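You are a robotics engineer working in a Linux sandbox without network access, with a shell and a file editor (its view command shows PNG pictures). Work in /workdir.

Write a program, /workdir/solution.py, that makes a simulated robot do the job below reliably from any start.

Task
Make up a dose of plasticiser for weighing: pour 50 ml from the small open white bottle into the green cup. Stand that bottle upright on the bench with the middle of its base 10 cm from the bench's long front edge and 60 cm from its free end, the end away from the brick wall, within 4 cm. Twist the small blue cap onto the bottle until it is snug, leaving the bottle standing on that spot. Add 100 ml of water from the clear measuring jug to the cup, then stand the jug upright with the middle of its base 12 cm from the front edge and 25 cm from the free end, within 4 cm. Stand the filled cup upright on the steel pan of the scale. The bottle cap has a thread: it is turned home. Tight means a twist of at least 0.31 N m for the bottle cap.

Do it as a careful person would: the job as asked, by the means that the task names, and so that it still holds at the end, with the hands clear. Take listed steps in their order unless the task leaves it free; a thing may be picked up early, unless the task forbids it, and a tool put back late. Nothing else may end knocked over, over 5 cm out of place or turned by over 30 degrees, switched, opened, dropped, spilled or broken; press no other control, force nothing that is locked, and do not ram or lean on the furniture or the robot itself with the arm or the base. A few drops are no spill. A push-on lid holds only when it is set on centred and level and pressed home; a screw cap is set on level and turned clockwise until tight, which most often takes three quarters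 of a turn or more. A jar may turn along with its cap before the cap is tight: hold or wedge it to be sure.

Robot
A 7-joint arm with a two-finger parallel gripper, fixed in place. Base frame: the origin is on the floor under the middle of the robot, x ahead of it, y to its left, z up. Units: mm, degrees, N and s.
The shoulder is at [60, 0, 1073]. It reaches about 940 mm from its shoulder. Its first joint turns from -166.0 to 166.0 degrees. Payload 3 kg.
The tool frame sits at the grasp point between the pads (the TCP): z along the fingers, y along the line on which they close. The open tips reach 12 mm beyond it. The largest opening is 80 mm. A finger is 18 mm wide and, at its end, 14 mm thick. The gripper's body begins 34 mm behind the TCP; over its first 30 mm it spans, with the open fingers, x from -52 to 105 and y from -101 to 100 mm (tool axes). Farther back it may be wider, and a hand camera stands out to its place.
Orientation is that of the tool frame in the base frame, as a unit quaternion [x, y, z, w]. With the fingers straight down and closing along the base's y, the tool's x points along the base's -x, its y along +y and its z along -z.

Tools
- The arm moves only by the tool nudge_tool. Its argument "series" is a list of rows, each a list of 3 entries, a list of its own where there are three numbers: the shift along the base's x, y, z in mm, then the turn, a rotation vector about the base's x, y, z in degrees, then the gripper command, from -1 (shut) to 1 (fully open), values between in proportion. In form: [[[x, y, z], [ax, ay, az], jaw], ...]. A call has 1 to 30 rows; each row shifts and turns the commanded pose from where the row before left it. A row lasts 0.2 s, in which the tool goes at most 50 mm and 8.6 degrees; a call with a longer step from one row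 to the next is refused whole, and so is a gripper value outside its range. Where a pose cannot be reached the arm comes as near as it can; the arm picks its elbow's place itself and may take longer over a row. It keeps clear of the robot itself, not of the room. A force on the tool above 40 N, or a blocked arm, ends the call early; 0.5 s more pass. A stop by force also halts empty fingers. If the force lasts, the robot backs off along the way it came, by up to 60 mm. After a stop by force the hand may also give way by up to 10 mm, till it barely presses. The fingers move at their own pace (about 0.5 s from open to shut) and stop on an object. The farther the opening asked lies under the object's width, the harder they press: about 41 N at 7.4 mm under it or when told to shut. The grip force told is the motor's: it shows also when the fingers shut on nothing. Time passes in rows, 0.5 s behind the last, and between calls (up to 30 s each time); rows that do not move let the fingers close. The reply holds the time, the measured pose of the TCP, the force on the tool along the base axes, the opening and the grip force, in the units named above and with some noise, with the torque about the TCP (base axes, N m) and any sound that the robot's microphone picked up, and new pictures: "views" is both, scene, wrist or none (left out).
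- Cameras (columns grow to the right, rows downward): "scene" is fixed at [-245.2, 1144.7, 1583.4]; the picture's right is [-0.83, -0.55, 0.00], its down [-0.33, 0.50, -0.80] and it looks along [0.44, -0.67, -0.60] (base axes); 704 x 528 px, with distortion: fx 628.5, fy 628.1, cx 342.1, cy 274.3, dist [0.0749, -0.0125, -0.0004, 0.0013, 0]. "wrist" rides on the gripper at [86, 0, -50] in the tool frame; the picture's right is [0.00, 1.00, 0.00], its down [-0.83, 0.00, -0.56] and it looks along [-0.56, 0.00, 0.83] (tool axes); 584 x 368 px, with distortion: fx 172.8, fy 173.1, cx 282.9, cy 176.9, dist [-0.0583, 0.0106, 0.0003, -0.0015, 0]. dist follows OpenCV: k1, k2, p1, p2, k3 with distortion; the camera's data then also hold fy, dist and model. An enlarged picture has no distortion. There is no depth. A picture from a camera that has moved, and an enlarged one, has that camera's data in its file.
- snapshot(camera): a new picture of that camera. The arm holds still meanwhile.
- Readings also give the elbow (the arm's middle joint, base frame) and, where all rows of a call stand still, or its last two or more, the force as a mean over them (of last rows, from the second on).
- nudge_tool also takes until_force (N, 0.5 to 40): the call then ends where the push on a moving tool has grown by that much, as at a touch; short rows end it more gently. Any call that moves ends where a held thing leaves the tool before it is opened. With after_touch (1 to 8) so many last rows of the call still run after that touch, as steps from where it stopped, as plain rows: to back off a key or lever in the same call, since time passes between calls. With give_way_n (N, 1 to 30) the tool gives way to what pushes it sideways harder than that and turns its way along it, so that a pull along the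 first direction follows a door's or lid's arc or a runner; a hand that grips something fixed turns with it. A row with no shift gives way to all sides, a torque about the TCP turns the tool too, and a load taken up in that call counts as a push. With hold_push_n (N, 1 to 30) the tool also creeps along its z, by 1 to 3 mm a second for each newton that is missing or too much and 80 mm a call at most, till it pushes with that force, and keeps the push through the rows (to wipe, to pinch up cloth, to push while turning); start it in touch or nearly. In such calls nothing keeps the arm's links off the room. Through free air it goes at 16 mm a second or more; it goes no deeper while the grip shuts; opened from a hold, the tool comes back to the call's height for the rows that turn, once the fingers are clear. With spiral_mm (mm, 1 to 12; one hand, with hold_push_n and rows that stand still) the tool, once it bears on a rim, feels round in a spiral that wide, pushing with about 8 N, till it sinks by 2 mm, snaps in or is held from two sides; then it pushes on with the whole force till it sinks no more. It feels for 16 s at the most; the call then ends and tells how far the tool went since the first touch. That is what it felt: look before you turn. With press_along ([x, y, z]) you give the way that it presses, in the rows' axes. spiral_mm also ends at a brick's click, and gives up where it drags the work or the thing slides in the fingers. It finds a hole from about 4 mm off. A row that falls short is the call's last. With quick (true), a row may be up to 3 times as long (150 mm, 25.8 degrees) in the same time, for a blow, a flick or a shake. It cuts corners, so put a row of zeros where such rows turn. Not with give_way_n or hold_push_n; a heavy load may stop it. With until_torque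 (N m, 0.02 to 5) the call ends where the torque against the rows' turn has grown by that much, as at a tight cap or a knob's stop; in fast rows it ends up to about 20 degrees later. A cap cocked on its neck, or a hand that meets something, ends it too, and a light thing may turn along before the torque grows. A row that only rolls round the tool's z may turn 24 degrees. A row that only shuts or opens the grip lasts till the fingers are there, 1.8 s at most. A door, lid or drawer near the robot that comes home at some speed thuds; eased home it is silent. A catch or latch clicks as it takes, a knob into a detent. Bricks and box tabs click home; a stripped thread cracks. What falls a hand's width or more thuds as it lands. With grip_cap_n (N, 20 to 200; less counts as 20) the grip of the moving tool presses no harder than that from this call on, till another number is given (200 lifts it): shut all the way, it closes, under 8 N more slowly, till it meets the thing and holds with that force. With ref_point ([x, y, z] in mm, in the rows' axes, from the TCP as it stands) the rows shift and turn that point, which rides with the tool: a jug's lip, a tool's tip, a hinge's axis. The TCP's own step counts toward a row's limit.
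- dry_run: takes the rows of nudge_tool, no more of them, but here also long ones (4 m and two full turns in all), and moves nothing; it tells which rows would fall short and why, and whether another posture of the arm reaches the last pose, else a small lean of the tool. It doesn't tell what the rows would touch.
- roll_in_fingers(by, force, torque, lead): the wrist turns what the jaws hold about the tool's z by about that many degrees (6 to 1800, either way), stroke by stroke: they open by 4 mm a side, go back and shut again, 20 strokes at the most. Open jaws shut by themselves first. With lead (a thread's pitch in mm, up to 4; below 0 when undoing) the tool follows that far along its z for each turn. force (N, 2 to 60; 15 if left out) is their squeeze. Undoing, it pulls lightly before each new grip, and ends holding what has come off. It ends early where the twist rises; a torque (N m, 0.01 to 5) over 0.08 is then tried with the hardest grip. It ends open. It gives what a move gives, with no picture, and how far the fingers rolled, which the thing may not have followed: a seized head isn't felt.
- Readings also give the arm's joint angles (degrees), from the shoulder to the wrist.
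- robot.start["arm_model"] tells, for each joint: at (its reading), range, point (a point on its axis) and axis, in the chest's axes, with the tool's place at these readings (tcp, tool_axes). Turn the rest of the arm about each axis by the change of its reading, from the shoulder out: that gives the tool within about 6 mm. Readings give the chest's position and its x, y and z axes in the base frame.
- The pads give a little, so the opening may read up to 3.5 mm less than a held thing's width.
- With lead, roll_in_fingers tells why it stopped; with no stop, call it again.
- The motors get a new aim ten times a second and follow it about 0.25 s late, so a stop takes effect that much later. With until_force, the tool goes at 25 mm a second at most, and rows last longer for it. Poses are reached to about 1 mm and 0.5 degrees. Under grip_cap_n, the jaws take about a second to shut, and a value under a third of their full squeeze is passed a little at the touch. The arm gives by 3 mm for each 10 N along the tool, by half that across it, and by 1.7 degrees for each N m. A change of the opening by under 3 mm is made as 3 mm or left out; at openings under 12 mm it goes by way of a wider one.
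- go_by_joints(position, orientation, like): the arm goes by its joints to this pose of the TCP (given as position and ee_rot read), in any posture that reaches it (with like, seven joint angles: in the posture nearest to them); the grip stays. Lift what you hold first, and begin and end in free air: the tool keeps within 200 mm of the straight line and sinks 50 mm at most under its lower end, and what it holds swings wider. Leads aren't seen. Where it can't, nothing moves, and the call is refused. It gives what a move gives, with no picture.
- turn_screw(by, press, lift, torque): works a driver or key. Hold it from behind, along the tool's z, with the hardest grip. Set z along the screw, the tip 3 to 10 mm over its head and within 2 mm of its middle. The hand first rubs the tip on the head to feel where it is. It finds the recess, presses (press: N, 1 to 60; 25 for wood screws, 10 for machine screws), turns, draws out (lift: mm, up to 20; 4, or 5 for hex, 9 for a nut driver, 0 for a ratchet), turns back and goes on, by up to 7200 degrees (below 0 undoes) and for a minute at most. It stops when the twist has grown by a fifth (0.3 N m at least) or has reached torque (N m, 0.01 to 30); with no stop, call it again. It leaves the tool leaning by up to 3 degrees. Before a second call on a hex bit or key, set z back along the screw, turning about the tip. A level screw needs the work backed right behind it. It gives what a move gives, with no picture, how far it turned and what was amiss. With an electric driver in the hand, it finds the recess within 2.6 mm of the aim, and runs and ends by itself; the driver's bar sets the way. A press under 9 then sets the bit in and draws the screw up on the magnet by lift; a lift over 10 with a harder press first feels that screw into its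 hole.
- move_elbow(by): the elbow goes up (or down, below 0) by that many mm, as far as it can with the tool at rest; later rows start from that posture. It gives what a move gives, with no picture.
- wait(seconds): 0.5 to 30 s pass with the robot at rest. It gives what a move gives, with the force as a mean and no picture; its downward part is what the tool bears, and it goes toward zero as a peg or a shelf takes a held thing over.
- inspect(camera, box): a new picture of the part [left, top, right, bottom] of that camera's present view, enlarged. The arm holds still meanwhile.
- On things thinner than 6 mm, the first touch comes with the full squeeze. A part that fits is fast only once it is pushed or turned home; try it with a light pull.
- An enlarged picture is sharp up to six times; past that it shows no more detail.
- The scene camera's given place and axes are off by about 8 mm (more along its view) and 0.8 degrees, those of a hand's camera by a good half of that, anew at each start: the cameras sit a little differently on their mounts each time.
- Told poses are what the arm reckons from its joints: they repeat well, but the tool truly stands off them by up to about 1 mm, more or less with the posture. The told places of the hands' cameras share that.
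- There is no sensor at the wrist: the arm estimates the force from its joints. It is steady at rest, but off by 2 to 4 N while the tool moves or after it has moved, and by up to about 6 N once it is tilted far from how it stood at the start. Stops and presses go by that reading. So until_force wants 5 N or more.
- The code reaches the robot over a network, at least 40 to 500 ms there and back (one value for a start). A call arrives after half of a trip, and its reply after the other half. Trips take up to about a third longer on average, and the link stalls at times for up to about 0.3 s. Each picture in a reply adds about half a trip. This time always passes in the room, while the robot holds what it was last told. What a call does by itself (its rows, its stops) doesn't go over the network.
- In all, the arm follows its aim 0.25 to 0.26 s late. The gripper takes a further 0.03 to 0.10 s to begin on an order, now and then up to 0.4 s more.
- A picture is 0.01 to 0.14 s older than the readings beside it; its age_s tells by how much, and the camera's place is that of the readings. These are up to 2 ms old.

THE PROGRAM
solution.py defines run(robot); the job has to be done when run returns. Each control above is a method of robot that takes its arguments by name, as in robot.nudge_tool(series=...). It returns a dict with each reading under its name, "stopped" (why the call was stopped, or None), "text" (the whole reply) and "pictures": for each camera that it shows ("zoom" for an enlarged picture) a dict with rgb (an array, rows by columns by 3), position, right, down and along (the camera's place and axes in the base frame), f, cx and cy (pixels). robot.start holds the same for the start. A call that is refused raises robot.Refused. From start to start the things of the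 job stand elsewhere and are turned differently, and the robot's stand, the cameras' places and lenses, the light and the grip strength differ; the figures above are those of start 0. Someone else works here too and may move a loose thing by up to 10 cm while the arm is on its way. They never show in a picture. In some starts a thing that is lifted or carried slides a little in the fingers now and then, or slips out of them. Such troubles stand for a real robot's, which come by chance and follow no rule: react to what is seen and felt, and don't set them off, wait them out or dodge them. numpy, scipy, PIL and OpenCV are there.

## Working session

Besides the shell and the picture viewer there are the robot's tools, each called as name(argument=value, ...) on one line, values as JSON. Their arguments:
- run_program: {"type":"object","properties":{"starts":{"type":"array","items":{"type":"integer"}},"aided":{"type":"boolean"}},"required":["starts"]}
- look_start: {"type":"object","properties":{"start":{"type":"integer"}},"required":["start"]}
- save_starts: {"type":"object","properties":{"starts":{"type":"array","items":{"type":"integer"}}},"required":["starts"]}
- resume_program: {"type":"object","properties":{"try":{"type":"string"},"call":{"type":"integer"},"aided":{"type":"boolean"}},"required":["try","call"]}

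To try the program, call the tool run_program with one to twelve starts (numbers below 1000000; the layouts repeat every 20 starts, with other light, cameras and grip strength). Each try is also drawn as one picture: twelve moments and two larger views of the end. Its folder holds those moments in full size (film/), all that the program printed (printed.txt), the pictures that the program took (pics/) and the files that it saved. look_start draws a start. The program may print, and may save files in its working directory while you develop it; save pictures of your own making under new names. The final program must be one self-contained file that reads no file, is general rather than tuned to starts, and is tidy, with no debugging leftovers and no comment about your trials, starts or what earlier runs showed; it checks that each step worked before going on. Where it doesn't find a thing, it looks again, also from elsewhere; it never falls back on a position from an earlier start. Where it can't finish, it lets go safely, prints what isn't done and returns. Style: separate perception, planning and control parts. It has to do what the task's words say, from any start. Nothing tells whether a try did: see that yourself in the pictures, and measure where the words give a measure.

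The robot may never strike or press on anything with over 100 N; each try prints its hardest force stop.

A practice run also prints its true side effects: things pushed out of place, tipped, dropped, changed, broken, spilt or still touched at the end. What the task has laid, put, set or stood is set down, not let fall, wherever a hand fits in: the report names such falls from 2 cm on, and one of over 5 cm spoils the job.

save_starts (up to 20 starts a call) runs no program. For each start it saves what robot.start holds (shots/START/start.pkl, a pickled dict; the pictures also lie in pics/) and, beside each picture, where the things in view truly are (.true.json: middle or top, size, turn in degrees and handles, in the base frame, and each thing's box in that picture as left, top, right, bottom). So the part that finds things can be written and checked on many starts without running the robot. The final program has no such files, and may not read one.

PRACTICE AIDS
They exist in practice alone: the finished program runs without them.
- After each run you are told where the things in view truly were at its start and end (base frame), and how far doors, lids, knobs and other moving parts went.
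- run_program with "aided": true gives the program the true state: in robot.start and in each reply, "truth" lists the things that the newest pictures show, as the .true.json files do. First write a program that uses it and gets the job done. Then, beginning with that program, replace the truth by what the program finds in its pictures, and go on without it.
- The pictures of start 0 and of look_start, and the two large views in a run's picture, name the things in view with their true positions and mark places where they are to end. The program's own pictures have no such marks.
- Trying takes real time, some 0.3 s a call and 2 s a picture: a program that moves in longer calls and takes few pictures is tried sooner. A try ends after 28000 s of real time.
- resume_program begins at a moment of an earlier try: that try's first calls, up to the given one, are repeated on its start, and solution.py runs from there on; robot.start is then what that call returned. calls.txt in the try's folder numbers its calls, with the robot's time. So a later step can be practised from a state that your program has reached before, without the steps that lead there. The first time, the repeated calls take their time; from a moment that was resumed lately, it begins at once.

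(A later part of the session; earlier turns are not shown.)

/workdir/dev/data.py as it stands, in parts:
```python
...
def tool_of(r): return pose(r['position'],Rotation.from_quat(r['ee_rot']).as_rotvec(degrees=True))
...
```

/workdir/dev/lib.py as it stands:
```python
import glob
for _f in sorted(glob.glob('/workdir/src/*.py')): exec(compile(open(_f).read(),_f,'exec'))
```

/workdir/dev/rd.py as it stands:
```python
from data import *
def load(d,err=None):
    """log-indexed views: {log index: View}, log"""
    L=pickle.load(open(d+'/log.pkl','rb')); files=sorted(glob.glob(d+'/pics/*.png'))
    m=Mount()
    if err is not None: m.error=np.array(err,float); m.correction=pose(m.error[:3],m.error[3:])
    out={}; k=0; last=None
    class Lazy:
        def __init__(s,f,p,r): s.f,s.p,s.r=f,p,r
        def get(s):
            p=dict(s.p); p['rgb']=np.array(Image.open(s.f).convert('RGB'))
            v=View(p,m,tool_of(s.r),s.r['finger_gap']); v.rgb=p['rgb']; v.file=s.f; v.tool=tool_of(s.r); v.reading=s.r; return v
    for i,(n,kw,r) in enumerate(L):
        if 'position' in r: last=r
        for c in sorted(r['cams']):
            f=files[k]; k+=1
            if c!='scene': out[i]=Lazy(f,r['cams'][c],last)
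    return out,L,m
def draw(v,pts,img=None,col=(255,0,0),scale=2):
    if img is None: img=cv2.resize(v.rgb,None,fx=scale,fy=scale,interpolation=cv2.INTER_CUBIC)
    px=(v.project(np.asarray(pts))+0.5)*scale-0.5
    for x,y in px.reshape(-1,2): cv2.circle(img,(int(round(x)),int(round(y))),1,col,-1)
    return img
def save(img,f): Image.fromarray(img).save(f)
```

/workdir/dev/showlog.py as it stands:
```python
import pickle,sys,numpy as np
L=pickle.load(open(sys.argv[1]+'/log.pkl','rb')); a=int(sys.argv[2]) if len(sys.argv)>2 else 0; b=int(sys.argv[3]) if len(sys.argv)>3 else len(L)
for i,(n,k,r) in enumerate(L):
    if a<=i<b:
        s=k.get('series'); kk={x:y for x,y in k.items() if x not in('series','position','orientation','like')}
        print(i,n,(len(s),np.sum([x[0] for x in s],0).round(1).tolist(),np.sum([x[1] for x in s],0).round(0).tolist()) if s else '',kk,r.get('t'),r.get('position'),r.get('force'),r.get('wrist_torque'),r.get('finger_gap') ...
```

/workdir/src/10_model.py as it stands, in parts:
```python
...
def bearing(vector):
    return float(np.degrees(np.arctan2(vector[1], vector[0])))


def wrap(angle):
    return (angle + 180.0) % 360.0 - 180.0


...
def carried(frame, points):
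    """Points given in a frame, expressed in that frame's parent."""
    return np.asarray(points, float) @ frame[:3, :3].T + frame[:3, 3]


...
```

View /tmp/h.png

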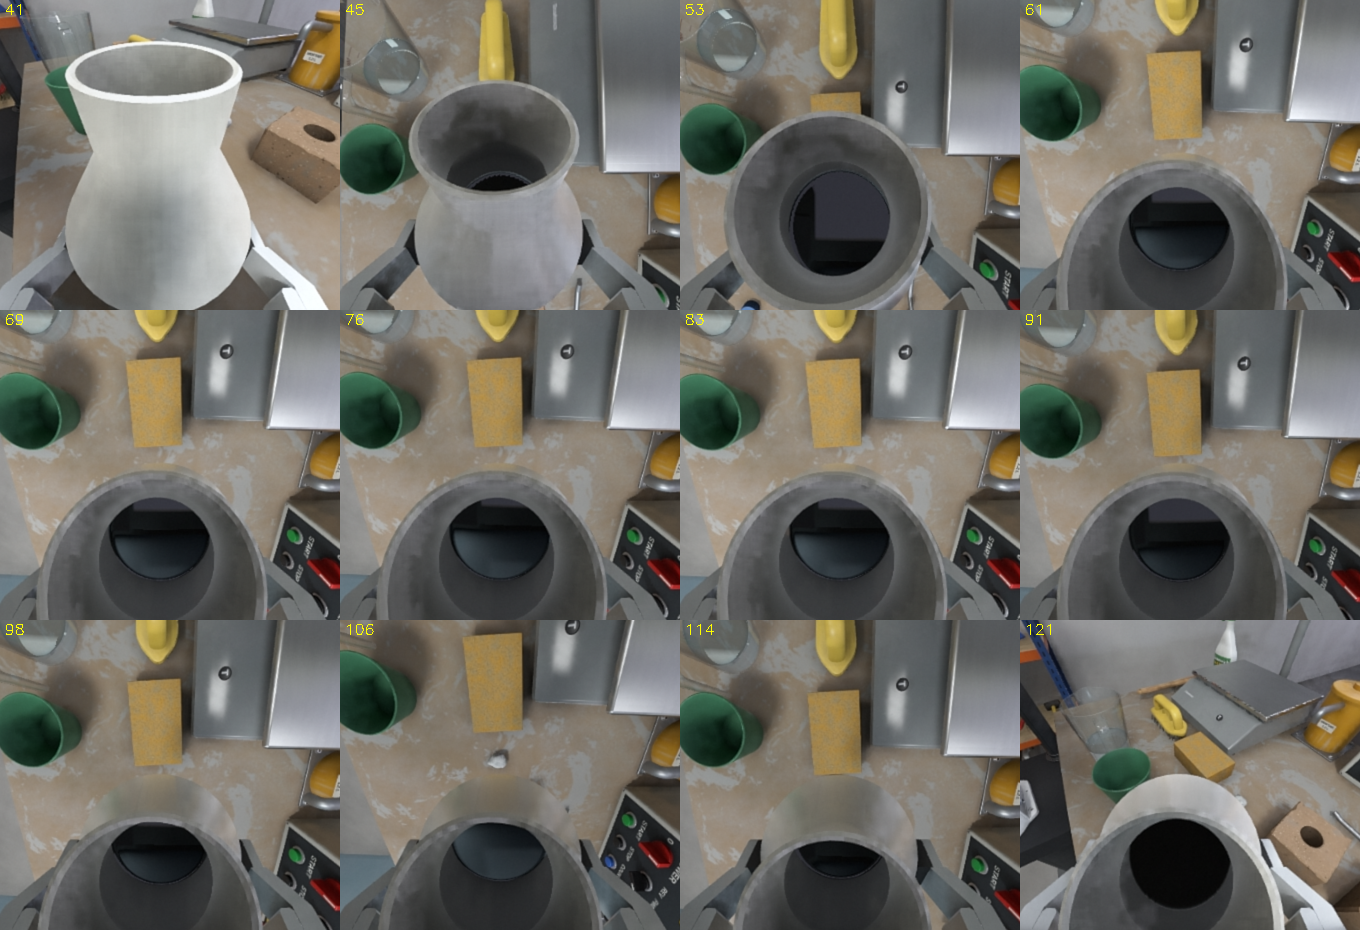

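```bash
cd /workdir && cat src/30_plan.py; cat dev/world.py; cat /tmp/t.py
```

```text
# ======================================================================================
# Planning
# ======================================================================================

LINKS = ((0, 333, 0), (0, 0, -90), (0, 316, 90), (82.5, 0, 90), (-82.5, 384, -90), (0, 0, 90), (88, 0, 90))
JOINT_SIGN = np.array([1, 1, 1, -1, 1, -1, 1.0])
JOINT_ZERO = np.radians([0, 0, 0, 0, 0, 180, 45])
JOINT_RANGE = np.radians([[-164, 164], [-99, 99], [-164, 164], [6, 174], [-164, 164], [-33, 179], [-209, 119]])
ARM_FOOT = np.array([60.0, 0.0, 740.0])
STAND_POLE = np.array([-160.0, 170.0])
WRIST_TO_TCP = pose([0, 0, 207], [0, 0, 135])
WRIST_CAMERA = pose([86, 0, -50], [0, -34.3, 0]) @ pose(turn=[0, 0, 90])

# Balls (x, y, z, radius) that cover the arm, by the frame that carries them; frame 7 is the tool.
ARM_BALLS = {
    2: [[0, 0, -90, 65], [82, 45, 0, 62]],
    3: [[0, 0, 45, 62], [-82, 90, 0, 62]],
    4: [[0, 0, -220, 60], [0, 65, -140, 45], [0, 90, -70, 42], [0, 80, 0, 54], [0, 20, 0, 54]],
    5: [[0, 0, 0, 56], [88, 35, 0, 50], [88, -15, 0, 50]],
    6: [[0, 0, 75, 48], [45, 45, 82, 32]],
}
HAND_BALLS = np.array([[x, y, z, 22.0] for x in (-11, 11) for y in (-81, -40, 0, 40, 81) for z in (-55, -90)]
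                      + [[86, 0, -55, 24], [52, 0, -78, 16], [-35, 0, -75, 20]], float)
FINGER_BALLS = np.array([[0, 7, 3, 10], [0, 10, -12, 11], [0, 15, -26, 13]], float)

GOOD_JOINT_MARGIN = 20.0
GOOD_CLEARANCE = 25.0
LEAST_SAFETY = 0.12


def chain(joints):
    """Frames of the seven links and the tool for a batch of postures: (n, 8, 4, 4)."""
    angles = np.atleast_2d(joints) * JOINT_SIGN + JOINT_ZERO
    frames = np.empty((len(angles), 8, 4, 4))
    frame = pose(ARM_FOOT)
    for index, (reach, rise, twist) in enumerate(LINKS):
        ct, st = np.cos(np.radians(twist)), np.sin(np.radians(twist))
        c, s = np.cos(angles[:, index]), np.sin(angles[:, index])
        link = np.zeros((len(angles), 4, 4))
        link[:, 0, 0], link[:, 0, 1], link[:, 0, 3] = c, -s, reach
        link[:, 1, 0], link[:, 1, 1], link[:, 1, 2], link[:, 1, 3] = s * ct, c * ct, -st, -st * rise
        link[:, 2, 0], link[:, 2, 1], link[:, 2, 2], link[:, 2, 3] = s * st, c * st, ct, ct * rise
        link[:, 3, 3] = 1.0
        frame = frames[:, index] = frame @ link
    frames[:, 7] = frame @ WRIST_TO_TCP
    return frames


def step_toward(joints, targets, damping=1e-4):
    """One least-motion step of each posture toward its tool pose, and the miss before it."""
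    frames = chain(joints)
    tool = frames[:, 7]
    axes = frames[:, :7, :3, 2] * JOINT_SIGN[:, None]
    levers = (tool[:, None, :3, 3] - frames[:, :7, :3, 3]) / 1000.0
    columns = np.concatenate([np.cross(axes, levers), axes], 2)
    miss = np.concatenate([(targets[..., :3, 3] - tool[:, :3, 3]) / 1000.0,
                           np.radians(turn_between(tool, targets))], 1)
    gram = np.swapaxes(columns, 1, 2) @ columns + damping * np.eye(6)
    step = (columns @ np.linalg.solve(gram, miss[..., None]))[..., 0]
    step *= np.minimum(1.0, 0.5 / (np.abs(step).max(1, keepdims=True) + 1e-9))
    return joints + step, np.linalg.norm(miss, axis=1)


def joint_margin(joints):
    return np.degrees(np.minimum(joints - JOINT_RANGE[:, 0], JOINT_RANGE[:, 1] - joints).min(-1))


def postures(targets):
    """Different elbow-up postures that reach these tool poses: (index of the pose, joints)."""
    seeds = np.radians([[swing, 10, -swing, 110, roll, 70, 0] for swing in (-45, 0, 45) for roll in (-100, 0, 100)])
    index = np.repeat(np.arange(len(targets)), len(seeds))
    joints = np.tile(seeds, (len(targets), 1))
    offset = targets[index, :3, 3] - 207.0 * targets[index, :3, 2] - ARM_FOOT
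    joints[:, 0] += np.arctan2(offset[:, 1], offset[:, 0])
    across = np.swapaxes(chain(joints)[:, 7, :3, :3], 1, 2) @ targets[index, :3, :3]
    joints[:, 6] += np.arctan2(across[:, 1, 0] - across[:, 0, 1], across[:, 0, 0] + across[:, 1, 1])
    for _ in range(25):
        joints, miss = step_toward(joints, targets[index], 1e-3)
    middle = JOINT_RANGE.mean(1)
    joints = middle + np.radians(wrap(np.degrees(joints - middle)))
    kept = []
    for i in np.flatnonzero((miss < 2e-3) & (joint_margin(joints) > 3.0) & (np.abs(joints[:, 2]) < 1.5)):
        if all(index[i] != index[k] or np.abs(joints[i] - joints[k]).max() > 0.4 for k in kept[-len(seeds):]):
            kept.append(i)
    return index[kept], joints[kept]


def body_balls(name):
    """Balls that cover a thing, in its own frame."""
    outline = OUTLINE[name]
    balls = []
    for height in np.linspace(12.0, max(HEIGHT[name] - 12.0, 12.0), max(1, int(HEIGHT[name] / 35))):
        radius = np.interp(height, outline[:, 1], outline[:, 0])
        balls += [[x, y, height, 14.0] for x, y, _ in circle(radius - 12.0, 8)]
    if name == "jug":
        balls += [[-96.0, 0, height, 12.0] for height in (37, 70, 100, 128)] + [[JUG_SPOUT - 10, 0, 137, 11.0]]
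    return np.array(balls)


class Planner:
    """Rates tool paths by how the arm would follow them, and finds safe ways through free air."""

    def __init__(self, scene):
        self.scene = scene

    def without(self, name):
        """A planner for when this thing has left its place."""
        scene = copy.copy(self.scene)
        scene.foot = {other: foot for other, foot in scene.foot.items() if other != name}
        return Planner(scene)

    def distance(self, points, ignore=()):
        """Distance of points from the furniture, the clutter and the job's things."""
        scene = self.scene
        result = np.hypot(*(points[..., :2] - STAND_POLE).T).T - 50.0
        if scene.bench is None:
            return np.minimum(result, points[..., 2] - BENCH_Z - 200.0)
        local = scene.bench.local(points)
        far = 1e4
        if scene.pan is None:
            boxes = [(-far, far, 250.0, far, 110.0), (-far, far, 450.0, far, 300.0), (-far, far, 640.0, far, 425.0)]
        else:
            u, v, _ = scene.bench.local(scene.pan)
            boxes = [(-far, far, v - 300, far, 60.0),            # the row of bricks and tools
                     (u - 130, u + 45, v - 297, far, 86.0),      # the brush in that row
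                     (u - 165, u + 165, v - 205, far, 106.0),    # the scale
                     (u + 175, far, v - 90, far, 300.0),         # the pump and the control box
                     (-far, u - 180, v + 60, far, 275.0),        # the spray bottle
                     (-far, far, v + 115, far, 425.0)]           # the scale's display
        boxes.append((-far, -300.0, -far, far, far))             # the rack beyond the free end
        if "bench" not in ignore:
            boxes.append((0.0, far, 0.0, far, 0.0))
        for u0, u1, v0, v1, top in boxes:
            du = np.maximum(np.maximum(u0 - local[..., 0], local[..., 0] - u1), 0.0)
            dv = np.maximum(np.maximum(v0 - local[..., 1], local[..., 1] - v1), 0.0)
            dz = np.maximum(local[..., 2] - top, 0.0)
            result = np.minimum(result, np.sqrt(du * du + dv * dv + dz * dz))
        for name, foot in scene.foot.items():
            if name in ignore:
                continue
            posts = [(foot, OUTLINE[name], HEIGHT[name] + (6.0 if name == "bottle" else 0.0))]
            if name == "jug":
                spout = heading(scene.yaw[name])
                posts += [(foot - 92.0 * spout, np.array([[13.0, 0.0]]), JUG_HANDLE_Z[1]),
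                          (foot + 50.0 * spout, np.array([[0.0, 110.0], [21.0, 145.0]]), HEIGHT[name])]
            for centre, outline, top in posts:
                offset = points - centre
                side = np.hypot(offset[..., 0], offset[..., 1]) - np.interp(offset[..., 2], outline[:, 1], outline[:, 0])
                result = np.minimum(result, np.hypot(np.maximum(side, 0.0), np.maximum(offset[..., 2] - top, 0.0)))
        return result

    def clearance(self, joints, opening, load=None, touching=()):
        """Least room round the arm, hand and load; fingers and load may touch what is named."""
        frames = chain(joints)

        def from_own_body(centres):
            offset = centres - ARM_FOOT
            return np.hypot(np.hypot(offset[..., 0], offset[..., 1]), np.maximum(offset[..., 2] - 350.0, 0.0)) - 115.0

        taken = tuple(name for name in touching if name != "bench" and load is None)
        fingers = FINGER_BALLS + [0.0, opening / 2, 0.0, 0.0]
        groups = [(frame, balls, ()) for frame, balls in ARM_BALLS.items()]
        groups += [(7, HAND_BALLS, taken), (7, np.vstack([fingers, fingers * [1, -1, 1, 1]]), touching)]
        if load is not None:
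            groups.append((7, load, touching))
        room = np.full(len(frames), np.inf)
        for frame, balls, ignore in groups:
            balls = np.asarray(balls, float)
            centres = placed(balls[:, :3], frames[:, frame])
            distance = self.distance(centres, ignore)
            if frame >= 5:
                distance = np.minimum(distance, from_own_body(centres))
            room = np.minimum(room, (distance - balls[:, 3]).min(1))
        return room

    def follow(self, joints, paths, opening, load=None, touching=()):
        """Let each posture follow its path (n, steps, 4, 4). Gives safety (1 is ample), end joints, travel."""
        joints = np.array(np.atleast_2d(joints))
        safety, travel = np.ones(len(joints)), np.zeros(len(joints))
        for step in range(paths.shape[1]):
            live = np.flatnonzero(safety > -1.0)
            if not len(live):
                break
            now = joints[live]
            for _ in range(3):
                now, miss = step_toward(now, paths[live, step])
            stride = np.degrees(np.abs(now - joints[live]).max(1))
            safety[live] = np.min([safety[live], joint_margin(now) / GOOD_JOINT_MARGIN,
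                                   (np.degrees(now[:, 3]) - 30.0) / GOOD_JOINT_MARGIN,
                                   self.clearance(now, opening, load, touching) / GOOD_CLEARANCE,
                                   (40.0 - stride) / 20.0, np.where(miss < 4e-3, 1.0, -2.0)], axis=0)
            joints[live] = now
            travel[live] += stride
        return safety, joints, travel

    def sweep(self, start, ends, opening, load=None):
        """Safety of straight moves in joint space from one posture to each of several."""
        ends = np.atleast_2d(ends)
        shares = np.linspace(0.0, 1.0, 25)[1:, None, None]
        way = (start + shares * (ends - start)).reshape(-1, 7)
        room = self.clearance(way, opening, load).reshape(len(shares), -1).min(0)
        return np.minimum(1.0, room / min(GOOD_CLEARANCE, max(self.clearance(start, opening, load)[0], 5.0)))

    def way(self, start, end, opening):
        """Postures to pass through from one posture to another, or None."""
        if self.sweep(start, end, opening)[0] > 0.95:
            return [end]
        vias = np.array([(1 - share) * start + share * end for share in (0.25, 0.5, 0.75)
                         for _ in range(6)])
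        vias[:, 1] -= np.radians(np.tile([10, 20, 30, 10, 20, 0], 3))
        vias[:, 3] -= np.radians(np.tile([10, 20, 30, 30, 45, 20], 3))
        safety = np.minimum(self.sweep(start, vias, opening), self.sweep(end, vias, opening))
        safety[joint_margin(vias) < 3.0] = -1.0
        best = int(np.argmax(safety))
        return [vias[best], end] if safety[best] > 0.6 else None

    def best_way(self, start, ends, merits, opening):
        """Which of these postures to take, by their merit and the way there: (index, way) or None."""
        costs = np.degrees(np.abs(ends - start) * [1, 1, 1, 1, 1, 1, 0.3]).max(1) / 600.0
        for index in np.argsort(costs - merits)[:8]:
            way = self.way(start, ends[index], opening) if merits[index] > LEAST_SAFETY else None
            if way is not None:
                return index, way
        return None

    def way_to_view(self, start, camera, target, opening, unlike=()):
        """A way to a posture with the hand's camera at one point and aimed at another, or None."""
        yaws = np.arange(0.0, 360.0, 20.0)
        index, ends = postures(np.array([view_pose(camera, target, yaw) for yaw in yaws]))
        if not len(index):
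            return None
        merits = np.min([np.ones(len(ends)), joint_margin(ends) / GOOD_JOINT_MARGIN,
                         self.clearance(ends, opening) / GOOD_CLEARANCE], axis=0)
        for yaw in unlike:
            merits *= 1.0 - 0.3 * np.cos(np.radians(yaws[index] - yaw) / 2) ** 4
        choice = self.best_way(start, ends, merits, opening)
        return choice and choice[1]


def view_pose(camera, target, yaw):
    """The tool's pose that aims the hand's camera at a target, the picture's down being toward yaw."""
    return aimed_pose(camera, target - camera, heading(yaw)) @ pose(turn=[0, 0, -90]) @ np.linalg.inv(WRIST_CAMERA)


def key_path(keys, held, step=35.0, turn=9.0):
    """Tool paths (n, steps, 4, 4) that take a held thing through key stances (n, keys, 5)."""
    keys = np.asarray(keys, float)
    pieces = []
    for index in range(keys.shape[1] - 1):
        change = keys[:, index + 1] - keys[:, index]
        count = max(np.linalg.norm(change[:, :3], axis=1).max() / step, np.abs(change[:, 3:]).max() / turn)
        shares = np.linspace(0.0, 1.0, int(np.ceil(count + 1e-6)) + 1)[1:, None]
        pieces.append(keys[:, index, None] + shares * change[:, None])
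    return stance(np.concatenate(pieces, 1)) @ np.linalg.inv(held)


def load_balls(name, held):
    balls = body_balls(name)
    return np.column_stack([carried(held, balls[:, :3]), balls[:, 3]])
import sys; sys.path.insert(0,'/workdir/dev')
from lib import *
import json
def true_things(s):
    seen={}
    for c in ('scene','wrist'):
        for t in json.load(open(f'/workdir/shots/{s%20}/pics/000_{c}.true.json'))['things']: seen[t['name']]=t
    return seen
def scene_from(t,scene=None):
    scene=scene or Scene()
    if 'front of the bench' in t and scene.bench is None:
        f=t['front of the bench']; yaw=f['yaw']
        top=np.array(f['top'],float)
        for y in (yaw,yaw+180):
            b=Bench(top-900*heading(y)-130*heading(y+90),y)
            if b.local([0,0,0])[1]<0: scene.bench=b
    if 'bench scale pan' in t: scene.pan=np.array(t['bench scale pan']['top'],float)
    for n,k in (('plasticiser bottle','bottle'),('mixing cup','cup'),('measuring jug','jug'),('bottle cap','cap')):
        if n in t:
            p=np.array(t[n]['centre'],float); p[2]=t[n]['foot_top_z'][0]
            if k=='jug': p-=14.3*heading(t[n]['yaw']); scene.yaw[k]=wrap(t[n]['yaw']+180)
            scene.foot[k]=p
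    return scene
def true_scene(s):
    sc=scene_from(true_things(s))
    if sc.pan is None: sc.pan=sc.bench.point(340,570,105)
    sc.foot.setdefault('cap',sc.bench.point(850,120))
    return sc
def start_scene(robot):
    sc=scene_from({t['name']:t for t in robot.start['truth']})
    if sc.pan is None: sc.pan=sc.bench.point(340,570,105)
    sc.foot.setdefault('cap',sc.bench.point(850,120))
    return sc
import sys,time; sys.path.insert(0,'/workdir/dev')
from data import *
for s in map(int,sys.argv[1:]):
    sc=true_scene(s); pl=Planner(sc); b=sc.bench; t0=time.time()
    g,room=free_spot(pl,'bottle',b.point(*BOTTLE_SPOT))
    o=f'{s} spot {b.local(g)[:2].round()} {room:.0f} bottle '+' '.join(f'{p[0]:.2f}' for p in vessel_plans(pl,'bottle',g))+f' ({time.time()-t0:.0f}s)'
    sc.foot['bottle']=g
    o+=' cap '+' '.join(f'{p[0]:.2f}' for p in cap_plans(pl)[:1]); del sc.foot['cap']; t0=time.time()
    g,room=free_spot(pl,'jug',b.point(*JUG_SPOT))
    o+=f' {b.local(g)[:2].round()} jug '+' '.join(f'{p[0]:.2f}' for p in vessel_plans(pl,'jug',g))+f' ({time.time()-t0:.0f}s)'
    sc.foot['jug']=g; sc.yaw['jug']=b.yaw; t0=time.time()
    p=max(cup_plans(pl,[sc.pan-off*heading(b.yaw+90) for off in (0,20,40,55)]),key=lambda p:p[0]); o+=f' cup {p[0]:.2f} off {np.linalg.norm(p[4]-sc.pan):.0f} slant {p[1].way_in[-1].round()}'
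    print(o,f'({time.time()-t0:.0f}s)',flush=True)
```

```bash
cd /workdir && cat > /tmp/i.py <<'EOF'
import sys; sys.path.insert(0,'/workdir/dev')
from rd import *
d='runs/019_start26'
V,L,m=load(d,np.load(d+'/mount.npy'))
for i in (41,45,53,61,69,83,91,98,106,114,121,123,148,152,159,173):
    t=[x for x in L[i][2].get('truth',[]) if x['name']=='plasticiser bottle']
    v=V[i].get()
    if i==41: print(t)
    if t: print(i,carried(np.linalg.inv(v.tool),t[0]['centre']).round(1),t[0].get('size'),t[0].get('foot_top_z'),t[0].get('yaw'),t[0].get('tilt'))
EOF
python3 /tmp/i.py; sed -n 1,200p src/20_view.py
```

```text
[{'name': 'plasticiser bottle', 'centre': [484.0, 329.0, 932.0], 'size': [70.0, 70.0, 165.0], 'yaw': -120.0, 'tilt': 0, 'foot_top_z': [850.0, 1015.0]}]
41 [ 2.8 -0.6  6.9] [70.0, 70.0, 165.0] [850.0, 1015.0] -120.0 0
45 [-4.  -0.4 12. ] [70.0, 70.0, 165.0] [990.0, 1168.0] -94.0 37
53 [-4.1 -0.1 13.8] [70.0, 70.0, 165.0] [991.0, 1173.0] -96.0 33
61 [-4.6 -0.1 14.7] [70.0, 70.0, 165.0] [1002.0, 1184.0] -100.0 36
69 [-3.8 -0.4 14.4] [70.0, 70.0, 165.0] [1003.0, 1184.0] -100.0 37
83 [-4.8 -0.1 14.8] [70.0, 70.0, 165.0] [1003.0, 1185.0] -100.0 36
91 [-4.  -0.9 14.9] [70.0, 70.0, 165.0] [999.0, 1182.0] -100.0 33
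98 [-4.1 -0.  16.9] [70.0, 70.0, 165.0] [997.0, 1182.0] -101.0 29
106 [-3.8 -0.1 16.8] [70.0, 70.0, 165.0] [1013.0, 1193.0] -100.0 40
114 [-4.9  0.4 21.1] [70.0, 70.0, 165.0] [990.0, 1174.0] -102.0 22
121 [-4.3 -0.2 16.8] [70.0, 70.0, 165.0] [967.0, 1152.0] -131.0 24
123 [-3.9 -0.5 16.5] [70.0, 70.0, 165.0] [882.0, 1067.0] -131.0 27
148 [2.3 0.1 5.9] [70.0, 70.0, 165.0] [850.0, 1015.0] -131.0 0
152 [ 3.1 -0.8  5.6] [70.0, 70.0, 165.0] [996.0, 1180.0] -95.0 44
159 [ 2.7 -0.3  5.9] [70.0, 70.0, 165.0] [996.0, 1180.0] -95.0 44
173 [ 2.8 -0.5  5.2] [70.0, 70.0, 165.0] [995.0, 1180.0] -95.0 43


# ======================================================================================
# Perception
# ======================================================================================

OFF_PICTURE = -100.0
FINGER_DISTANCE = 85.0              # from the hand's camera: nearer things are not hidden by the hand


class View:
    """A picture with its camera. The pictures of the hand's camera share one mount correction."""

    def __init__(self, picture, mount=None, tool=None, gap=0.0):
        self.told = aimed_pose(picture["position"], picture["along"], np.array(picture["right"], float))
        self.mount = mount
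        self.lens = np.array([[picture["f"], 0.0, picture["cx"]],
                              [0.0, picture.get("fy", picture["f"]), picture["cy"]], [0.0, 0.0, 1.0]])
        self.dist = np.array(picture.get("dist", np.zeros(5)), float)
        self.levels = np.log(cv2.GaussianBlur(picture["rgb"].astype(np.float32), (0, 0), 0.7) + 8.0)
        self.flows = {}
        levels = self.levels.copy()
        self.hidden = np.zeros(levels.shape[:2], bool) if tool is None else self.hand_mask(levels.shape, tool, gap)
        levels[self.hidden] = np.nan
        red, green, blue = np.moveaxis(levels, 2, 0)
        self.channels = {"light": (red + green + blue) / 3.0, "pale": blue, "tan": red - blue,
                         "white": 2.0 * blue - red,
                         "green": np.minimum(green - red, 2.0 * (green - blue) + 0.3),
                         "blue": np.minimum(blue - red, 2.0 * (blue - green) + 0.1)}

    @property
    def frame(self):
        return self.told if self.mount is None else self.told @ self.mount.correction

    @property
    def eye(self):
        return self.frame[:3, 3]

    def grain(self, point):
        """How many mm a pixel spans at a point."""
        return float(np.linalg.norm(point - self.eye)) / self.lens[0, 0]

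    def hand_mask(self, shape, tool, gap):
        """The pixels that the fingers and the palm may cover."""
        columns, rows = np.meshgrid(np.arange(0, shape[1], 4) + 1.5, np.arange(0, shape[0], 4) + 1.5)
        camera = np.linalg.inv(tool) @ self.told
        rays = self.bearings(np.dstack([columns, rows])) @ camera[:3, :3].T
        hit = np.zeros(rows.shape, bool)
        for side in (-1.0, 1.0):
            for low, high in (((-14, gap / 2 - 5, -18), (15, gap / 2 + 22, 17)),
                              ((-16, gap / 2 - 3, -50), (18, gap / 2 + 32, -12)),
                              ((-35, 0, -110), (37, 110, -35))):
                spans = (np.array([low, high]) * [1.0, side, 1.0] - camera[:3, 3])[:, None, None] / (rays + 1e-9)
                hit |= np.maximum(spans.min(0).max(-1), 0.0) < spans.max(0).min(-1)
        return np.kron(hit, np.ones((4, 4), bool))[:shape[0], :shape[1]]

    def without(self, mask):
        """This view with some pixels blanked out."""
        view = copy.copy(self)
        view.hidden = self.hidden | (mask > 0)
        view.channels = {key: np.where(view.hidden, np.nan, channel) for key, channel in self.channels.items()}
        return view

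    def without_green(self):
        return self.without(cv2.dilate((self.channels["green"] > 0.22).astype(np.uint8), np.ones((7, 7), np.uint8)))

    def without_thing(self, name, frame):
        """This view but for where a thing in this pose shows."""
        mask = np.zeros(self.hidden.shape, np.uint8)
        rings = [self.project(carried(frame, circle(radius + 2.0, 36) + height * UP)) for radius, height in OUTLINE[name]]
        for pair in zip(rings, rings[1:]):
            pixels = np.vstack(pair)
            pixels = pixels[(pixels != OFF_PICTURE).any(1)]
            if len(pixels) > 2:
                cv2.fillConvexPoly(mask, cv2.convexHull(pixels.round().astype(np.int32)), 1)
        return self.without(mask)

    def bearings(self, pixels):
        """Rays through pixels in the camera's own axes."""
        flat = cv2.undistortPoints(np.reshape(pixels, (-1, 1, 2)).astype(float), self.lens, self.dist)
        return np.column_stack([flat[:, 0], np.ones(len(flat))]).reshape(np.shape(pixels)[:-1] + (3,))

    def project(self, points):
        local = (points - self.eye) @ self.frame[:3, :3]
        depth = np.maximum(local[..., 2], 1e-3)
        x, y = local[..., 0] / depth, local[..., 1] / depth
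        r2 = np.minimum(x * x + y * y, 6.0)
        k1, k2, p1, p2, k3 = self.dist
        gain = 1.0 + r2 * (k1 + r2 * (k2 + r2 * k3))
        x, y = (x * gain + 2 * p1 * x * y + p2 * (r2 + 2 * x * x), y * gain + p1 * (r2 + 2 * y * y) + 2 * p2 * x * y)
        pixels = np.stack([x, y], -1) * np.diag(self.lens)[:2] + self.lens[:2, 2]
        return np.where((r2 < 6.0)[..., None] & (local[..., 2:] > 1.0), pixels, OFF_PICTURE)

    def sample(self, channel, points):
        """A channel's values where these points show; NaN where they don't."""
        pixels = self.project(points)
        return map_coordinates(self.channels[channel], [pixels[..., 1], pixels[..., 0]], order=1, cval=np.nan)

    def flow(self, scale):
        """The way of the brightness changes round each pixel, as cosine and sine of twice its angle."""
        if scale not in self.flows:
            levels = cv2.GaussianBlur(self.levels, (0, 0), 0.57)
            across, down = cv2.Sobel(levels, -1, 1, 0, scale=0.125), cv2.Sobel(levels, -1, 0, 1, scale=0.125)
            xx, yy, xy = (across * across).mean(2), (down * down).mean(2), (across * down).mean(2)
            self.flows[scale] = [cv2.GaussianBlur(part / (xx + yy + 0.012 ** 2), (0, 0), scale)
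                                 for part in (xx - yy, 2.0 * xy)]
        return self.flows[scale]

    def alignment(self, points, tangents, scale):
        """From -1 to 1, how well the picture's lines run along these tangents; NaN where they don't show."""
        pixels = self.project(points)
        run = self.project(points + tangents) - pixels
        angle, places = 2.0 * np.arctan2(run[..., 1], run[..., 0]), [pixels[..., 1], pixels[..., 0]]
        cosine, sine = (map_coordinates(part, places, order=1, cval=np.nan) for part in self.flow(scale))
        hidden = map_coordinates(self.hidden, places, order=0) & (np.linalg.norm(points - self.eye, axis=-1) > FINGER_DISTANCE)
        return np.where(hidden, np.nan, -cosine * np.cos(angle) - sine * np.sin(angle))


def grid(frame, xs, ys):
    """Points of a frame's level plane, rows along y and columns along x."""
    x, y = np.meshgrid(xs, ys)
    return carried(frame, np.dstack([x, y, np.zeros_like(x)]))


def smoothed(chart, sigma):
    """Gaussian mean of a chart that has gaps."""
    known = np.isfinite(chart)
    total, weight = (cv2.GaussianBlur(layer.astype(np.float32), (0, 0), sigma)
                     for layer in (np.where(known, chart, 0.0), known))
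    return np.where(known, total / np.maximum(weight, 1e-6), np.nan)


class Mount:
    """How the hand's camera sits off its told place, learnt from the marks on the bench top."""

    PATCH, REACH, GRAIN = 12, 11, 1.5       # half a patch and how far it is sought, in cells; mm a cell

    def __init__(self):
        self.error = np.zeros(6)
        self.correction = np.eye(4)
        self.views = []
        self.links = []

    def chart(self, view, bench):
        points = grid(bench.frame, np.arange(0.0, 1100.0, self.GRAIN), np.arange(0.0, 300.0, self.GRAIN))
        chart = view.sample("pale", points)
        drop = view.eye - points
        chart[np.linalg.norm(drop, axis=2) ** 2 / drop[..., 2] / view.lens[0, 0] > 3.2] = np.nan
        return points, (smoothed(chart, 0.8) - smoothed(chart, 5.0)).astype(np.float32)

    def matches(self, first, second):
        """Cells of one chart and where the other shows the same marks."""
        half, wide = self.PATCH, self.PATCH + self.REACH
        usable = [cv2.erode(np.isfinite(chart).astype(np.uint8), np.ones((2 * size + 1,) * 2, np.uint8), borderValue=0)
                  for chart, size in ((first, half), (second, wide))]
        pairs = []
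        for row, column in np.argwhere((usable[0] & usable[1])[::half, ::half]) * half:
            fit = cv2.matchTemplate(second[row - wide:row + wide + 1, column - wide:column + wide + 1],
                                    first[row - half:row + half + 1, column - half:column + half + 1],
                                    cv2.TM_CCOEFF_NORMED)
            i, j = np.unravel_index(np.argmax(fit), fit.shape)
            if fit[i, j] < 0.75 or not (0 < i < 2 * self.REACH and 0 < j < 2 * self.REACH):
                continue
            top = fit[i - 1:i + 2, j - 1:j + 2]
            mixed = (top[0, 0] + top[2, 2] - top[0, 2] - top[2, 0]) / 4.0
            bend = np.array([[top[0, 1] + top[2, 1] - 2 * top[1, 1], mixed], [mixed, top[1, 0] + top[1, 2] - 2 * top[1, 1]]])
            if np.linalg.eigvalsh(bend).max() < -0.04:
                fine = -np.linalg.solve(bend, [(top[2, 1] - top[0, 1]) / 2.0, (top[1, 2] - top[1, 0]) / 2.0])
                pairs.append([[row, column], [row + i - self.REACH + fine[0], column + j - self.REACH + fine[1]]])
        return np.reshape(pairs, (-1, 2, 2))

    def learn(self, views, bench):
        """Match these views with the earlier ones and with each other, then fit the mount anew."""
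        charts = [self.chart(view, bench)[1] for view in self.views]
        for view in views:
            chart = self.chart(view, bench)[1]
            for other, other_chart in zip(self.views, charts):
                cells = self.matches(other_chart, chart) if np.abs(other.told - view.told).max() > 0.05 else []
                if len(cells) >= 4:
                    points = carried(bench.frame, np.dstack([cells[..., ::-1] * self.GRAIN, 0.0 * cells[..., 0]]))
                    self.links.append([(each.told, each.bearings(each.project(points[:, k])))
                                       for k, each in enumerate((other, view))])
            self.views.append(view)
            charts.append(chart)
        for loss, scale in (("soft_l1", 1.0), ("cauchy", 0.4)):
            self.error = least_squares(self.misfit, self.error, loss=loss, f_scale=scale).x
        self.correction = pose(self.error[:3], self.error[3:])

    def misfit(self, error):
        """How far the two sightings of each mark lie apart on the bench, and a pull toward no error."""
        parts = [error / [8.0, 8.0, 8.0, 1.0, 1.0, 1.0] * 0.3]
        for link in self.links:
            places = []
            for told, bearings in link:
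                frame = told @ pose(error[:3], error[3:])
                rays = bearings @ frame[:3, :3].T
                places.append(frame[:2, 3] + rays[:, :2] * (BENCH_Z - frame[2, 3]) / rays[:, 2:])
            parts.append((places[0] - places[1]).ravel())
        return np.concatenate(parts)
```

```bash
cd /workdir && cat > /tmp/i.py <<'EOF'
import sys; sys.path.insert(0,'/workdir/dev')
from rd import *
for d in sys.argv[2:]:
  V,L,m=load(d,np.load(d+'/mount.npy'))
  for line in open(d+'/notes.txt'):
    w=line.split()
    if w[1]=='held' and w[2]==sys.argv[1]:
        i=int(w[0])
        t=[x for x in L[i][2].get('truth',[]) if x['name'].endswith(sys.argv[1])]
        v=V[i].get()
        if t: print(i,carried(np.linalg.inv(v.tool),t[0]['centre']).round(1),t[0].get('tilt'),v.reading['finger_gap'],'|',' '.join(w[3:]))
EOF
python3 /tmp/i.py jug runs/019_start26 runs/019_start21; python3 /tmp/i.py cap runs/019_start26 runs/019_start21; python3 /tmp/i.py bottle runs/019_start21
```

```text
388 [ 5.6 39.9 54.2] 0 4.5 | [-0. 0.6 0.3] -0.2 0.51 0.02
392 [ 6.3 38.4 53.8] 0 4.5 | [-2.3 0.9 1. ] -1.0 0.52 0.12
399 [ 4.3 39.  55.8] 2 4.0 | [-2.7 -1.5 1.7] -1.6 0.5 0.34
406 [ 4.2 39.  56.1] 2 4.0 | [-2.4 -1.5 2.7] -1.9 0.5 0.34
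413 [ 4.  39.2 56.1] 2 3.9 | [-3.5 0. 3.2] -2.8 0.5 0.35
421 [ 2.9 38.8 57.1] 1 3.6 | [-2.3 -0.9 2.7] -1.3 0.51 0.18
428 [ 2.4 38.2 56.3] 2 3.4 | [-2.4 -0.6 1.7] -1.9 0.5 0.24
435 [ 1.8 38.4 56.8] 2 3.4 | [-1.8 -1.8 2.8] -3.7 0.5 0.31
443 [ 2.1 39.6 58.1] 1 2.9 | [-2.1 1.5 1.3] -0.5 0.57 0.05
450 [ 1.6 40.5 57.9] 1 2.9 | [-1.9 1.8 0.7] -0.5 0.58 0.08
457 [ 2.1 40.2 57.1] 1 2.9 | [-1.4 1.5 0.7] -0.5 0.58 0.06
461 [ 0.9 40.4 58.9] 1 2.9 | [0.7 1.8 1. ] -0.2 0.5 0.06
463 [ 1.5 40.7 58.2] 1 2.9 | [0.7 1.8 1. ] 0.0 0.53 0.05
231 [  5.1 -39.6  53.2] 0 4.6 | [-0.7 -0.6 -0. ] -1.7 0.44 0.09
235 [  4.7 -39.5  53. ] 1 4.6 | [-0.7 0. -0.3] 0.5 0.48 0.06
242 [  5.5 -38.7  53.8] 0 4.6 | [1.3 0.9 0. ] 1.4 0.48 0.03
249 [  5.1 -39.3  53.7] 0 4.6 | [-0.4 -0.6 1. ] 0.2 0.47 0.02
256 [  5.1 -38.9  53.7] 0 4.6 | [-0.7 -0.3 1. ] 0.2 0.48 0.03
263 [  5.1 -38.8  52.7] 1 4.6 | [ 1.3 0.9 -0.4] 1.1 0.48 0.03
270 [  4.5 -38.8  53.5] 1 4.6 | [-0.7 -0.3 -0.3] -0.3 0.48 0.05
277 [  5.2 -39.3  53.5] 1 4.6 | [ 0.7 -0.6 0.7] 0.6 0.48 0.03
284 [  4.1 -39.4  52.5] 1 4.6 | [ 0.3 -0.3 -0.7] 0.6 0.48 0.08
291 [  4.9 -39.1  53.7] 1 4.6 | [-1. -0.6 1. ] -0.6 0.49 0.08
295 [  5.4 -39.   53.9] 1 4.6 | [-1. 1.8 0.7] -0.6 0.48 0.05
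297 [  4.7 -38.8  53.7] 1 4.4 | [-1. 1.8 0.3] -0.8 0.48 0.1
205 [-0.4 -0.2  4.9] 0 37.2 | [-1.4 0.6 0.3] 0.2 0.88 0.22
213 [-0.7  0.5  5.5] 0 37.2 | [ 1.4 1.5 -0.3] 1.4 0.85 0.46
141 [0.  0.4 5.3] 0 36.6 | [-2.2 0.6 2.2] -0.5 0.93 0.36
149 [0.  0.3 5.1] 1 36.6 | [ 1.3 -1.2 -0.7] 0.5 0.85 0.32
47 [2.9 0.1 5.6] 0 68.3 | [ 2. 1.2 -2.5] -0.9 0.72 0.48
51 [ 3.8 -0.2  5.1] 44 68.3 | [0.7 0.3 0. ] 0.0 0.56 0.1
58 [3.1 0.1 4.6] 44 68.3 | [-1.2 0. -0.5] -0.6 0.58 0.1
65 [ 3.3 -0.1  4.3] 44 68.3 | [-1.2 0. -0.5] -0.9 0.59 0.13
72 [2.7 0.4 4.8] 44 68.3 | [-1.5 -0.3 -0.5] -0.9 0.59 0.05
79 [2.8 0.4 4.8] 44 68.3 | [ 1. 0.3 -0.3] 0.6 0.56 0.16
86 [ 3.1 -0.3  4.9] 44 68.3 | [ 0.3 0.6 -0.3] 0.6 0.55 0.2
93 [ 3.1 -0.4  5. ] 44 68.3 | [-1.3 -0.3 -0.4] -0.6 0.56 0.11
100 [2.9 0.4 4.7] 43 68.3 | [ 0.3 0.3 -0.3] 0.3 0.55 0.08
107 [ 3.  -0.3  5. ] 43 68.3 | [-1.5 -0.3 -0.9] -0.9 0.58 0.17
110 [3.5 0.6 4.8] 1 68.3 | [-0.2 0. -1.2] -0.3 0.66 0.33
112 [2.7 0.4 5.3] 1 68.3 | [-0.3 0.6 -0.6] 0.3 0.7 0.29
```

```bash
cd /workdir && cat > /tmp/j.py <<'EOF'
import sys; sys.path.insert(0,'/workdir/dev')
from rd import *
d=sys.argv[1]; a,b=int(sys.argv[2]),int(sys.argv[3])
L=pickle.load(open(d+'/log.pkl','rb'))
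tot=0; last=None; seen=None
for i in range(a,b):
    n,k,r=L[i]
    if 'ee_rot' in r:
        y=bearing(tool_of(r)[:3,0])
        if last is not None and last[1]<40 and r['finger_gap']<40: tot+=wrap(y-last[0])
        last=(y,r['finger_gap'])
    if r['cams']:
        t={x['name']:(x['yaw'],x['centre']) for x in r.get('truth',[]) if 'bottle' in x['name']}
        if t!=seen: print(i,round(tot),t)
        seen=t
EOF
python3 /tmp/j.py runs/019_start26 211 380;  python3 /tmp/j.py runs/019_start21 147 222; grep twist runs/019_start26/notes.txt | awk '$3==5.0{print $(NF-2)}' | tr '\n' ' ';  grep twist runs/019_start21/notes.txt | awk '$3==5.0{print $(NF-2)}' | tr '\n' ' '
```

```text
212 0 {'plasticiser bottle': (-131.0, [347.0, 310.0, 932.0]), 'bottle cap': (145.0, [347.0, 312.0, 1067.0])}
301 -599 {'plasticiser bottle': (-112.0, [351.0, 313.0, 932.0]), 'bottle cap': (-94.0, [351.0, 313.0, 1010.0])}
373 -819 {'plasticiser bottle': (30.0, [362.0, 300.0, 932.0]), 'bottle cap': (48.0, [362.0, 300.0, 1010.0])}
148 0 {'plasticiser bottle': (-144.0, [454.0, 359.0, 932.0]), 'bottle cap': (116.0, [454.0, 359.0, 1068.0])}
217 -514 {'plasticiser bottle': (-40.0, [456.0, 363.0, 932.0]), 'bottle cap': (-37.0, [456.0, 363.0, 1010.0])}
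0.28 0.34 0.34 0.32 0.31 0.34 0.25 0.22 0.25 0.17 0.14 0.26 0.27 0.32 0.25 0.37 0.29 0.26 0.38 0.4 0.28 0.3 0.22 0.26 0.35 0.27 0.22 0.29 0.19 0.23 0.26 0.23 0.24 0.31 0.27 0.24 0.38 0.31 0.31 0.28 0.42 0.43 0.42 0.32 0.29 0.21 0.22 0.27 0.39 0.24 0.27 0.32 0.3 0.22 0.39 0.32 0.26 0.3 0.27 0.18 0.28 0.35 0.37 0.41 0.37 0.35 0.23 0.37 0.34 0.39 0.45 0.49 0.19 0.46 0.36 0.44 0.42 0.35 0.43 0.4 0.26 0.38 0.44 0.43 0.4 
```

```bash
cd /workdir && python3 dev/showlog.py runs/019_start21 175 188 | cut -c1-160; cp solution.py /tmp/sol_full.py; cat > solution.py <<'EOF'
import numpy as np
def run(robot):
    r=robot.start
    def go(dz=0,turn=0,n=2,dx=0,dy=0,**k):
        nonlocal r
        r=robot.nudge_tool(series=[[[dx/n,dy/n,dz/n],[0,0,turn/n],-1]]*n,**k)
    def rel():
        t={x['name']:x['yaw'] for x in robot.snapshot(camera='wrist')['truth']}
        return (t['bottle cap']-t['plasticiser bottle']+180)%360-180
    def push(f):
        nonlocal r
        for i in range(10):
            r=robot.wait(seconds=1.0); F=r['force']
            if abs(F[2]-f)<0.5: break
            go(dz=-np.clip(0.38*(f-F[2]),-10,6),dx=0.15*F[0],dy=0.15*F[1])
        return F
    print('start',rel())
    for f in (12,20,28,33,36):
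        F=push(f); go(turn=-16,n=8); print(f,F,r['force'],r['wrist_torque'][2],rel(),r['joint angles'][6],r['stopped'])
    for x in (0.25,0.3,0.35,0.4,0.45):
        F=push(36); robot.wait(seconds=6); j=r['joint angles'][6]
        go(turn=-12,n=12,until_torque=x); print('until',x,F[2],round(r['joint angles'][6]-j,1),r['wrist_torque'][2],r['stopped'],rel())
    F=push(36); go(turn=-48,n=2); print('fast',F,r['stopped'],rel(),r['joint angles'][6])
    F=push(38.3); go(turn=-10,n=8); print(38,F,r['stopped'],rel(),r['joint angles'][6])
    go(dz=12); go(dz=10)
    go(turn=90,n=12)
    for x in (0.03,0.06,0.1,0.15):
        go(turn=-4); robot.wait(seconds=3); j=r['joint angles'][6]
        go(turn=-12,n=12,until_torque=x); print('air until',x,round(r['joint angles'][6]-j,1),(r['stopped'] or '')[:30])
EOF
```

```text
175 nudge_tool (9, [0.0, 0.0, -0.9], [0.0, 0.0, -70.0]) {} 370.7 [455.1, 361.9, 1010.7] [1.4, -0.7, 13.0] [-0.53, -0.18, -0.04] 36.8 
176 nudge_tool (2, [0.0, 0.0, 6.9], [0.0, 0.0, 0.0]) {} 371.8 [453.6, 360.9, 1010.6] [1.7, 0.0, -0.2] [-0.25, -0.17, -0.15] 36.8 
177 nudge_tool (2, [0.0, 0.0, 0.0], [0.0, 0.0, 0.0]) {} 373.1 [453.5, 361.0, 1010.5] [1.4, 0.0, -0.6] [-0.19, -0.01, -0.15] 57.7 
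178 nudge_tool (29, [0.8, 0.8, 4.8], [0.0, 0.0, 210.0]) {} 379.6 [454.3, 362.2, 1014.6] [-0.5, 0.1, -1.4] [-0.16, -0.43, 0.03] 57.7 
179 nudge_tool (2, [0.0, 0.0, -4.0], [0.0, 0.0, 0.0]) {'until_force': 9.0} 380.7 [454.4, 362.3, 1010.6] [0.4, 0.1, -0.4] [-0.11, -0.38, 0.11] 57.7 
180 nudge_tool (2, [0.0, 0.0, 0.0], [0.0, 0.0, 0.0]) {} 382.0 [454.4, 362.1, 1010.5] [0.4, -0.2, -0.5] [-0.08, -0.36, 0.11] 37.0 
181 nudge_tool (2, [0.0, 0.0, -7.0], [0.0, 0.0, 0.0]) {} 383.1 [454.6, 362.2, 1010.5] [-1.8, -2.4, 11.3] [-0.16, -0.23, 0.09] 37.0 
182 nudge_tool (2, [0.0, 0.0, -7.0], [0.0, 0.0, 0.0]) {} 384.2 [455.3, 362.5, 1010.7] [-4.1, -3.9, 25.1] [-0.3, -0.33, 0.08] 37.0 
183 nudge_tool (2, [-0.8, -0.8, -3.8], [0.0, 0.0, 0.0]) {} 385.4 [455.0, 362.4, 1010.0] [-3.5, -4.7, 30.8] [-0.35, -0.33, 0.08] 37.0 
184 nudge_tool (2, [-0.7, -0.9, -1.8], [0.0, 0.0, 0.0]) {} 386.5 [454.9, 362.1, 1009.6] [-2.2, -1.7, 32.8] [-0.37, -0.37, 0.03] 37.0 
185 nudge_tool (2, [0.0, 0.0, -1.1], [0.0, 0.0, 0.0]) {} 387.5 [454.9, 362.2, 1009.6] [-2.5, -1.9, 34.7] [-0.37, -0.35, 0.04] 37.0 
186 nudge_tool (2, [-0.5, -0.4, -0.5], [0.0, 0.0, 0.0]) {} 388.6 [454.8, 362.1, 1009.6] [0.2, 0.3, 35.7] [-0.34, -0.37, -0.01] 37.0 
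187 nudge_tool (2, [0.0, 0.0, 0.0], [0.0, 0.0, -5.0]) {} 389.7 [455.0, 362.1, 1009.5] [-2.6, -2.0, 36.4] [-0.53, -0.37, 0.23] 37.0 
```

resume_program(try="019_start21", call=180, aided=true)

```text
start 21: the program crashed; ended at 382 s after 1 calls; force stops 0; side effects: admix bottle/cap is still touched; picture: runs/020_start21/film.png
truly, at the start (base frame, mm): plasticiser bottle middle [594.0, 405.0, 932.0], turned 170.0 degrees; mixing cup middle [307.0, 422.0, 893.0], turned -81.0 degrees; front of the bench top [750.0, 390.0, 850.0], turned 0.0 degrees; measuring jug middle [89.0, 440.0, 922.0], turned -15.0 degrees; bench scale pan top [190.0, 842.0, 955.0], turned 0.0 degrees; scrubbing brush middle [147.0, 582.0, 892.0], turned 2.0 degrees; masonry sponge middle [320.0, 582.0, 873.0]; bench scale tare button middle [250.0, 678.0, 914.0], slid to -0.0 (shut 0.0, open 2.0); mortar dropping middle [450.0, 582.0, 861.0], turned 100.0 degrees; bench scale middle [190.0, 822.0, 1060.0], turned 0.0 degrees
truly, at the end (base frame, mm): plasticiser bottle middle [453.0, 362.0, 933.0], turned 43.0 degrees; mixing cup middle [307.0, 422.0, 893.0], turned -81.0 degrees; front of the bench top [750.0, 390.0, 850.0], turned 0.0 degrees; measuring jug middle [89.0, 440.0, 922.0], turned -15.0 degrees; bottle cap middle [453.0, 362.0, 1010.0], turned 57.0 degrees; mortar dropping middle [450.0, 582.0, 861.0], turned 100.0 degrees; masonry sponge middle [320.0, 582.0, 873.0]; half brick middle [570.0, 617.0, 878.0], turned 8.0 degrees; bench scale tare button middle [250.0, 678.0, 914.0], slid to -0.0 (shut 0.0, open 2.0); scrubbing brush middle [147.0, 582.0, 892.0], turned 2.0 degrees; face brick middle [760.0, 627.0, 878.0], turned -4.0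 degrees
truly, parts that move: bench scale tare button slides from 0 (shut) to 2 (open) mm: -0 at the start, -0 to -0 on the way, -0 at the end; mortar pump slides from 0 (shut) to 35 (open) mm: -0 at the start, -0 to -0 on the way, -0 at the end; power isolator turns from -90 (shut) to 0 (open) degrees: 0 at the start, 0 to 0 on the way, 0 at the end; stop button slides from 0 (shut) to 5 (open) mm: -0 at the start, -0 to -0 on the way, -0 at the end; start button slides from 0 (shut) to 5 (open) mm: -0 at the start, -0 to -0 on the way, -0 at the end; agitator switch turns from -40 (shut) to 40 (open) degrees: -40 at the start, -40 to -40 on the way, -40 at the end
Traceback (most recent call last):
  File "solution.py", line 17, in run
    print('start',rel())
                  ~~~^^
  File "solution.py", line 8, in rel
    t={x['name']:x['yaw'] for x in robot.snapshot(camera='wrist')['truth']}
                 ~^^^^^^^
KeyError: 'yaw'
```

```bash
cd /workdir && sed -i "s/x\['yaw'\] for/x.get('yaw') for/" solution.py
```

```text
(no output)
```

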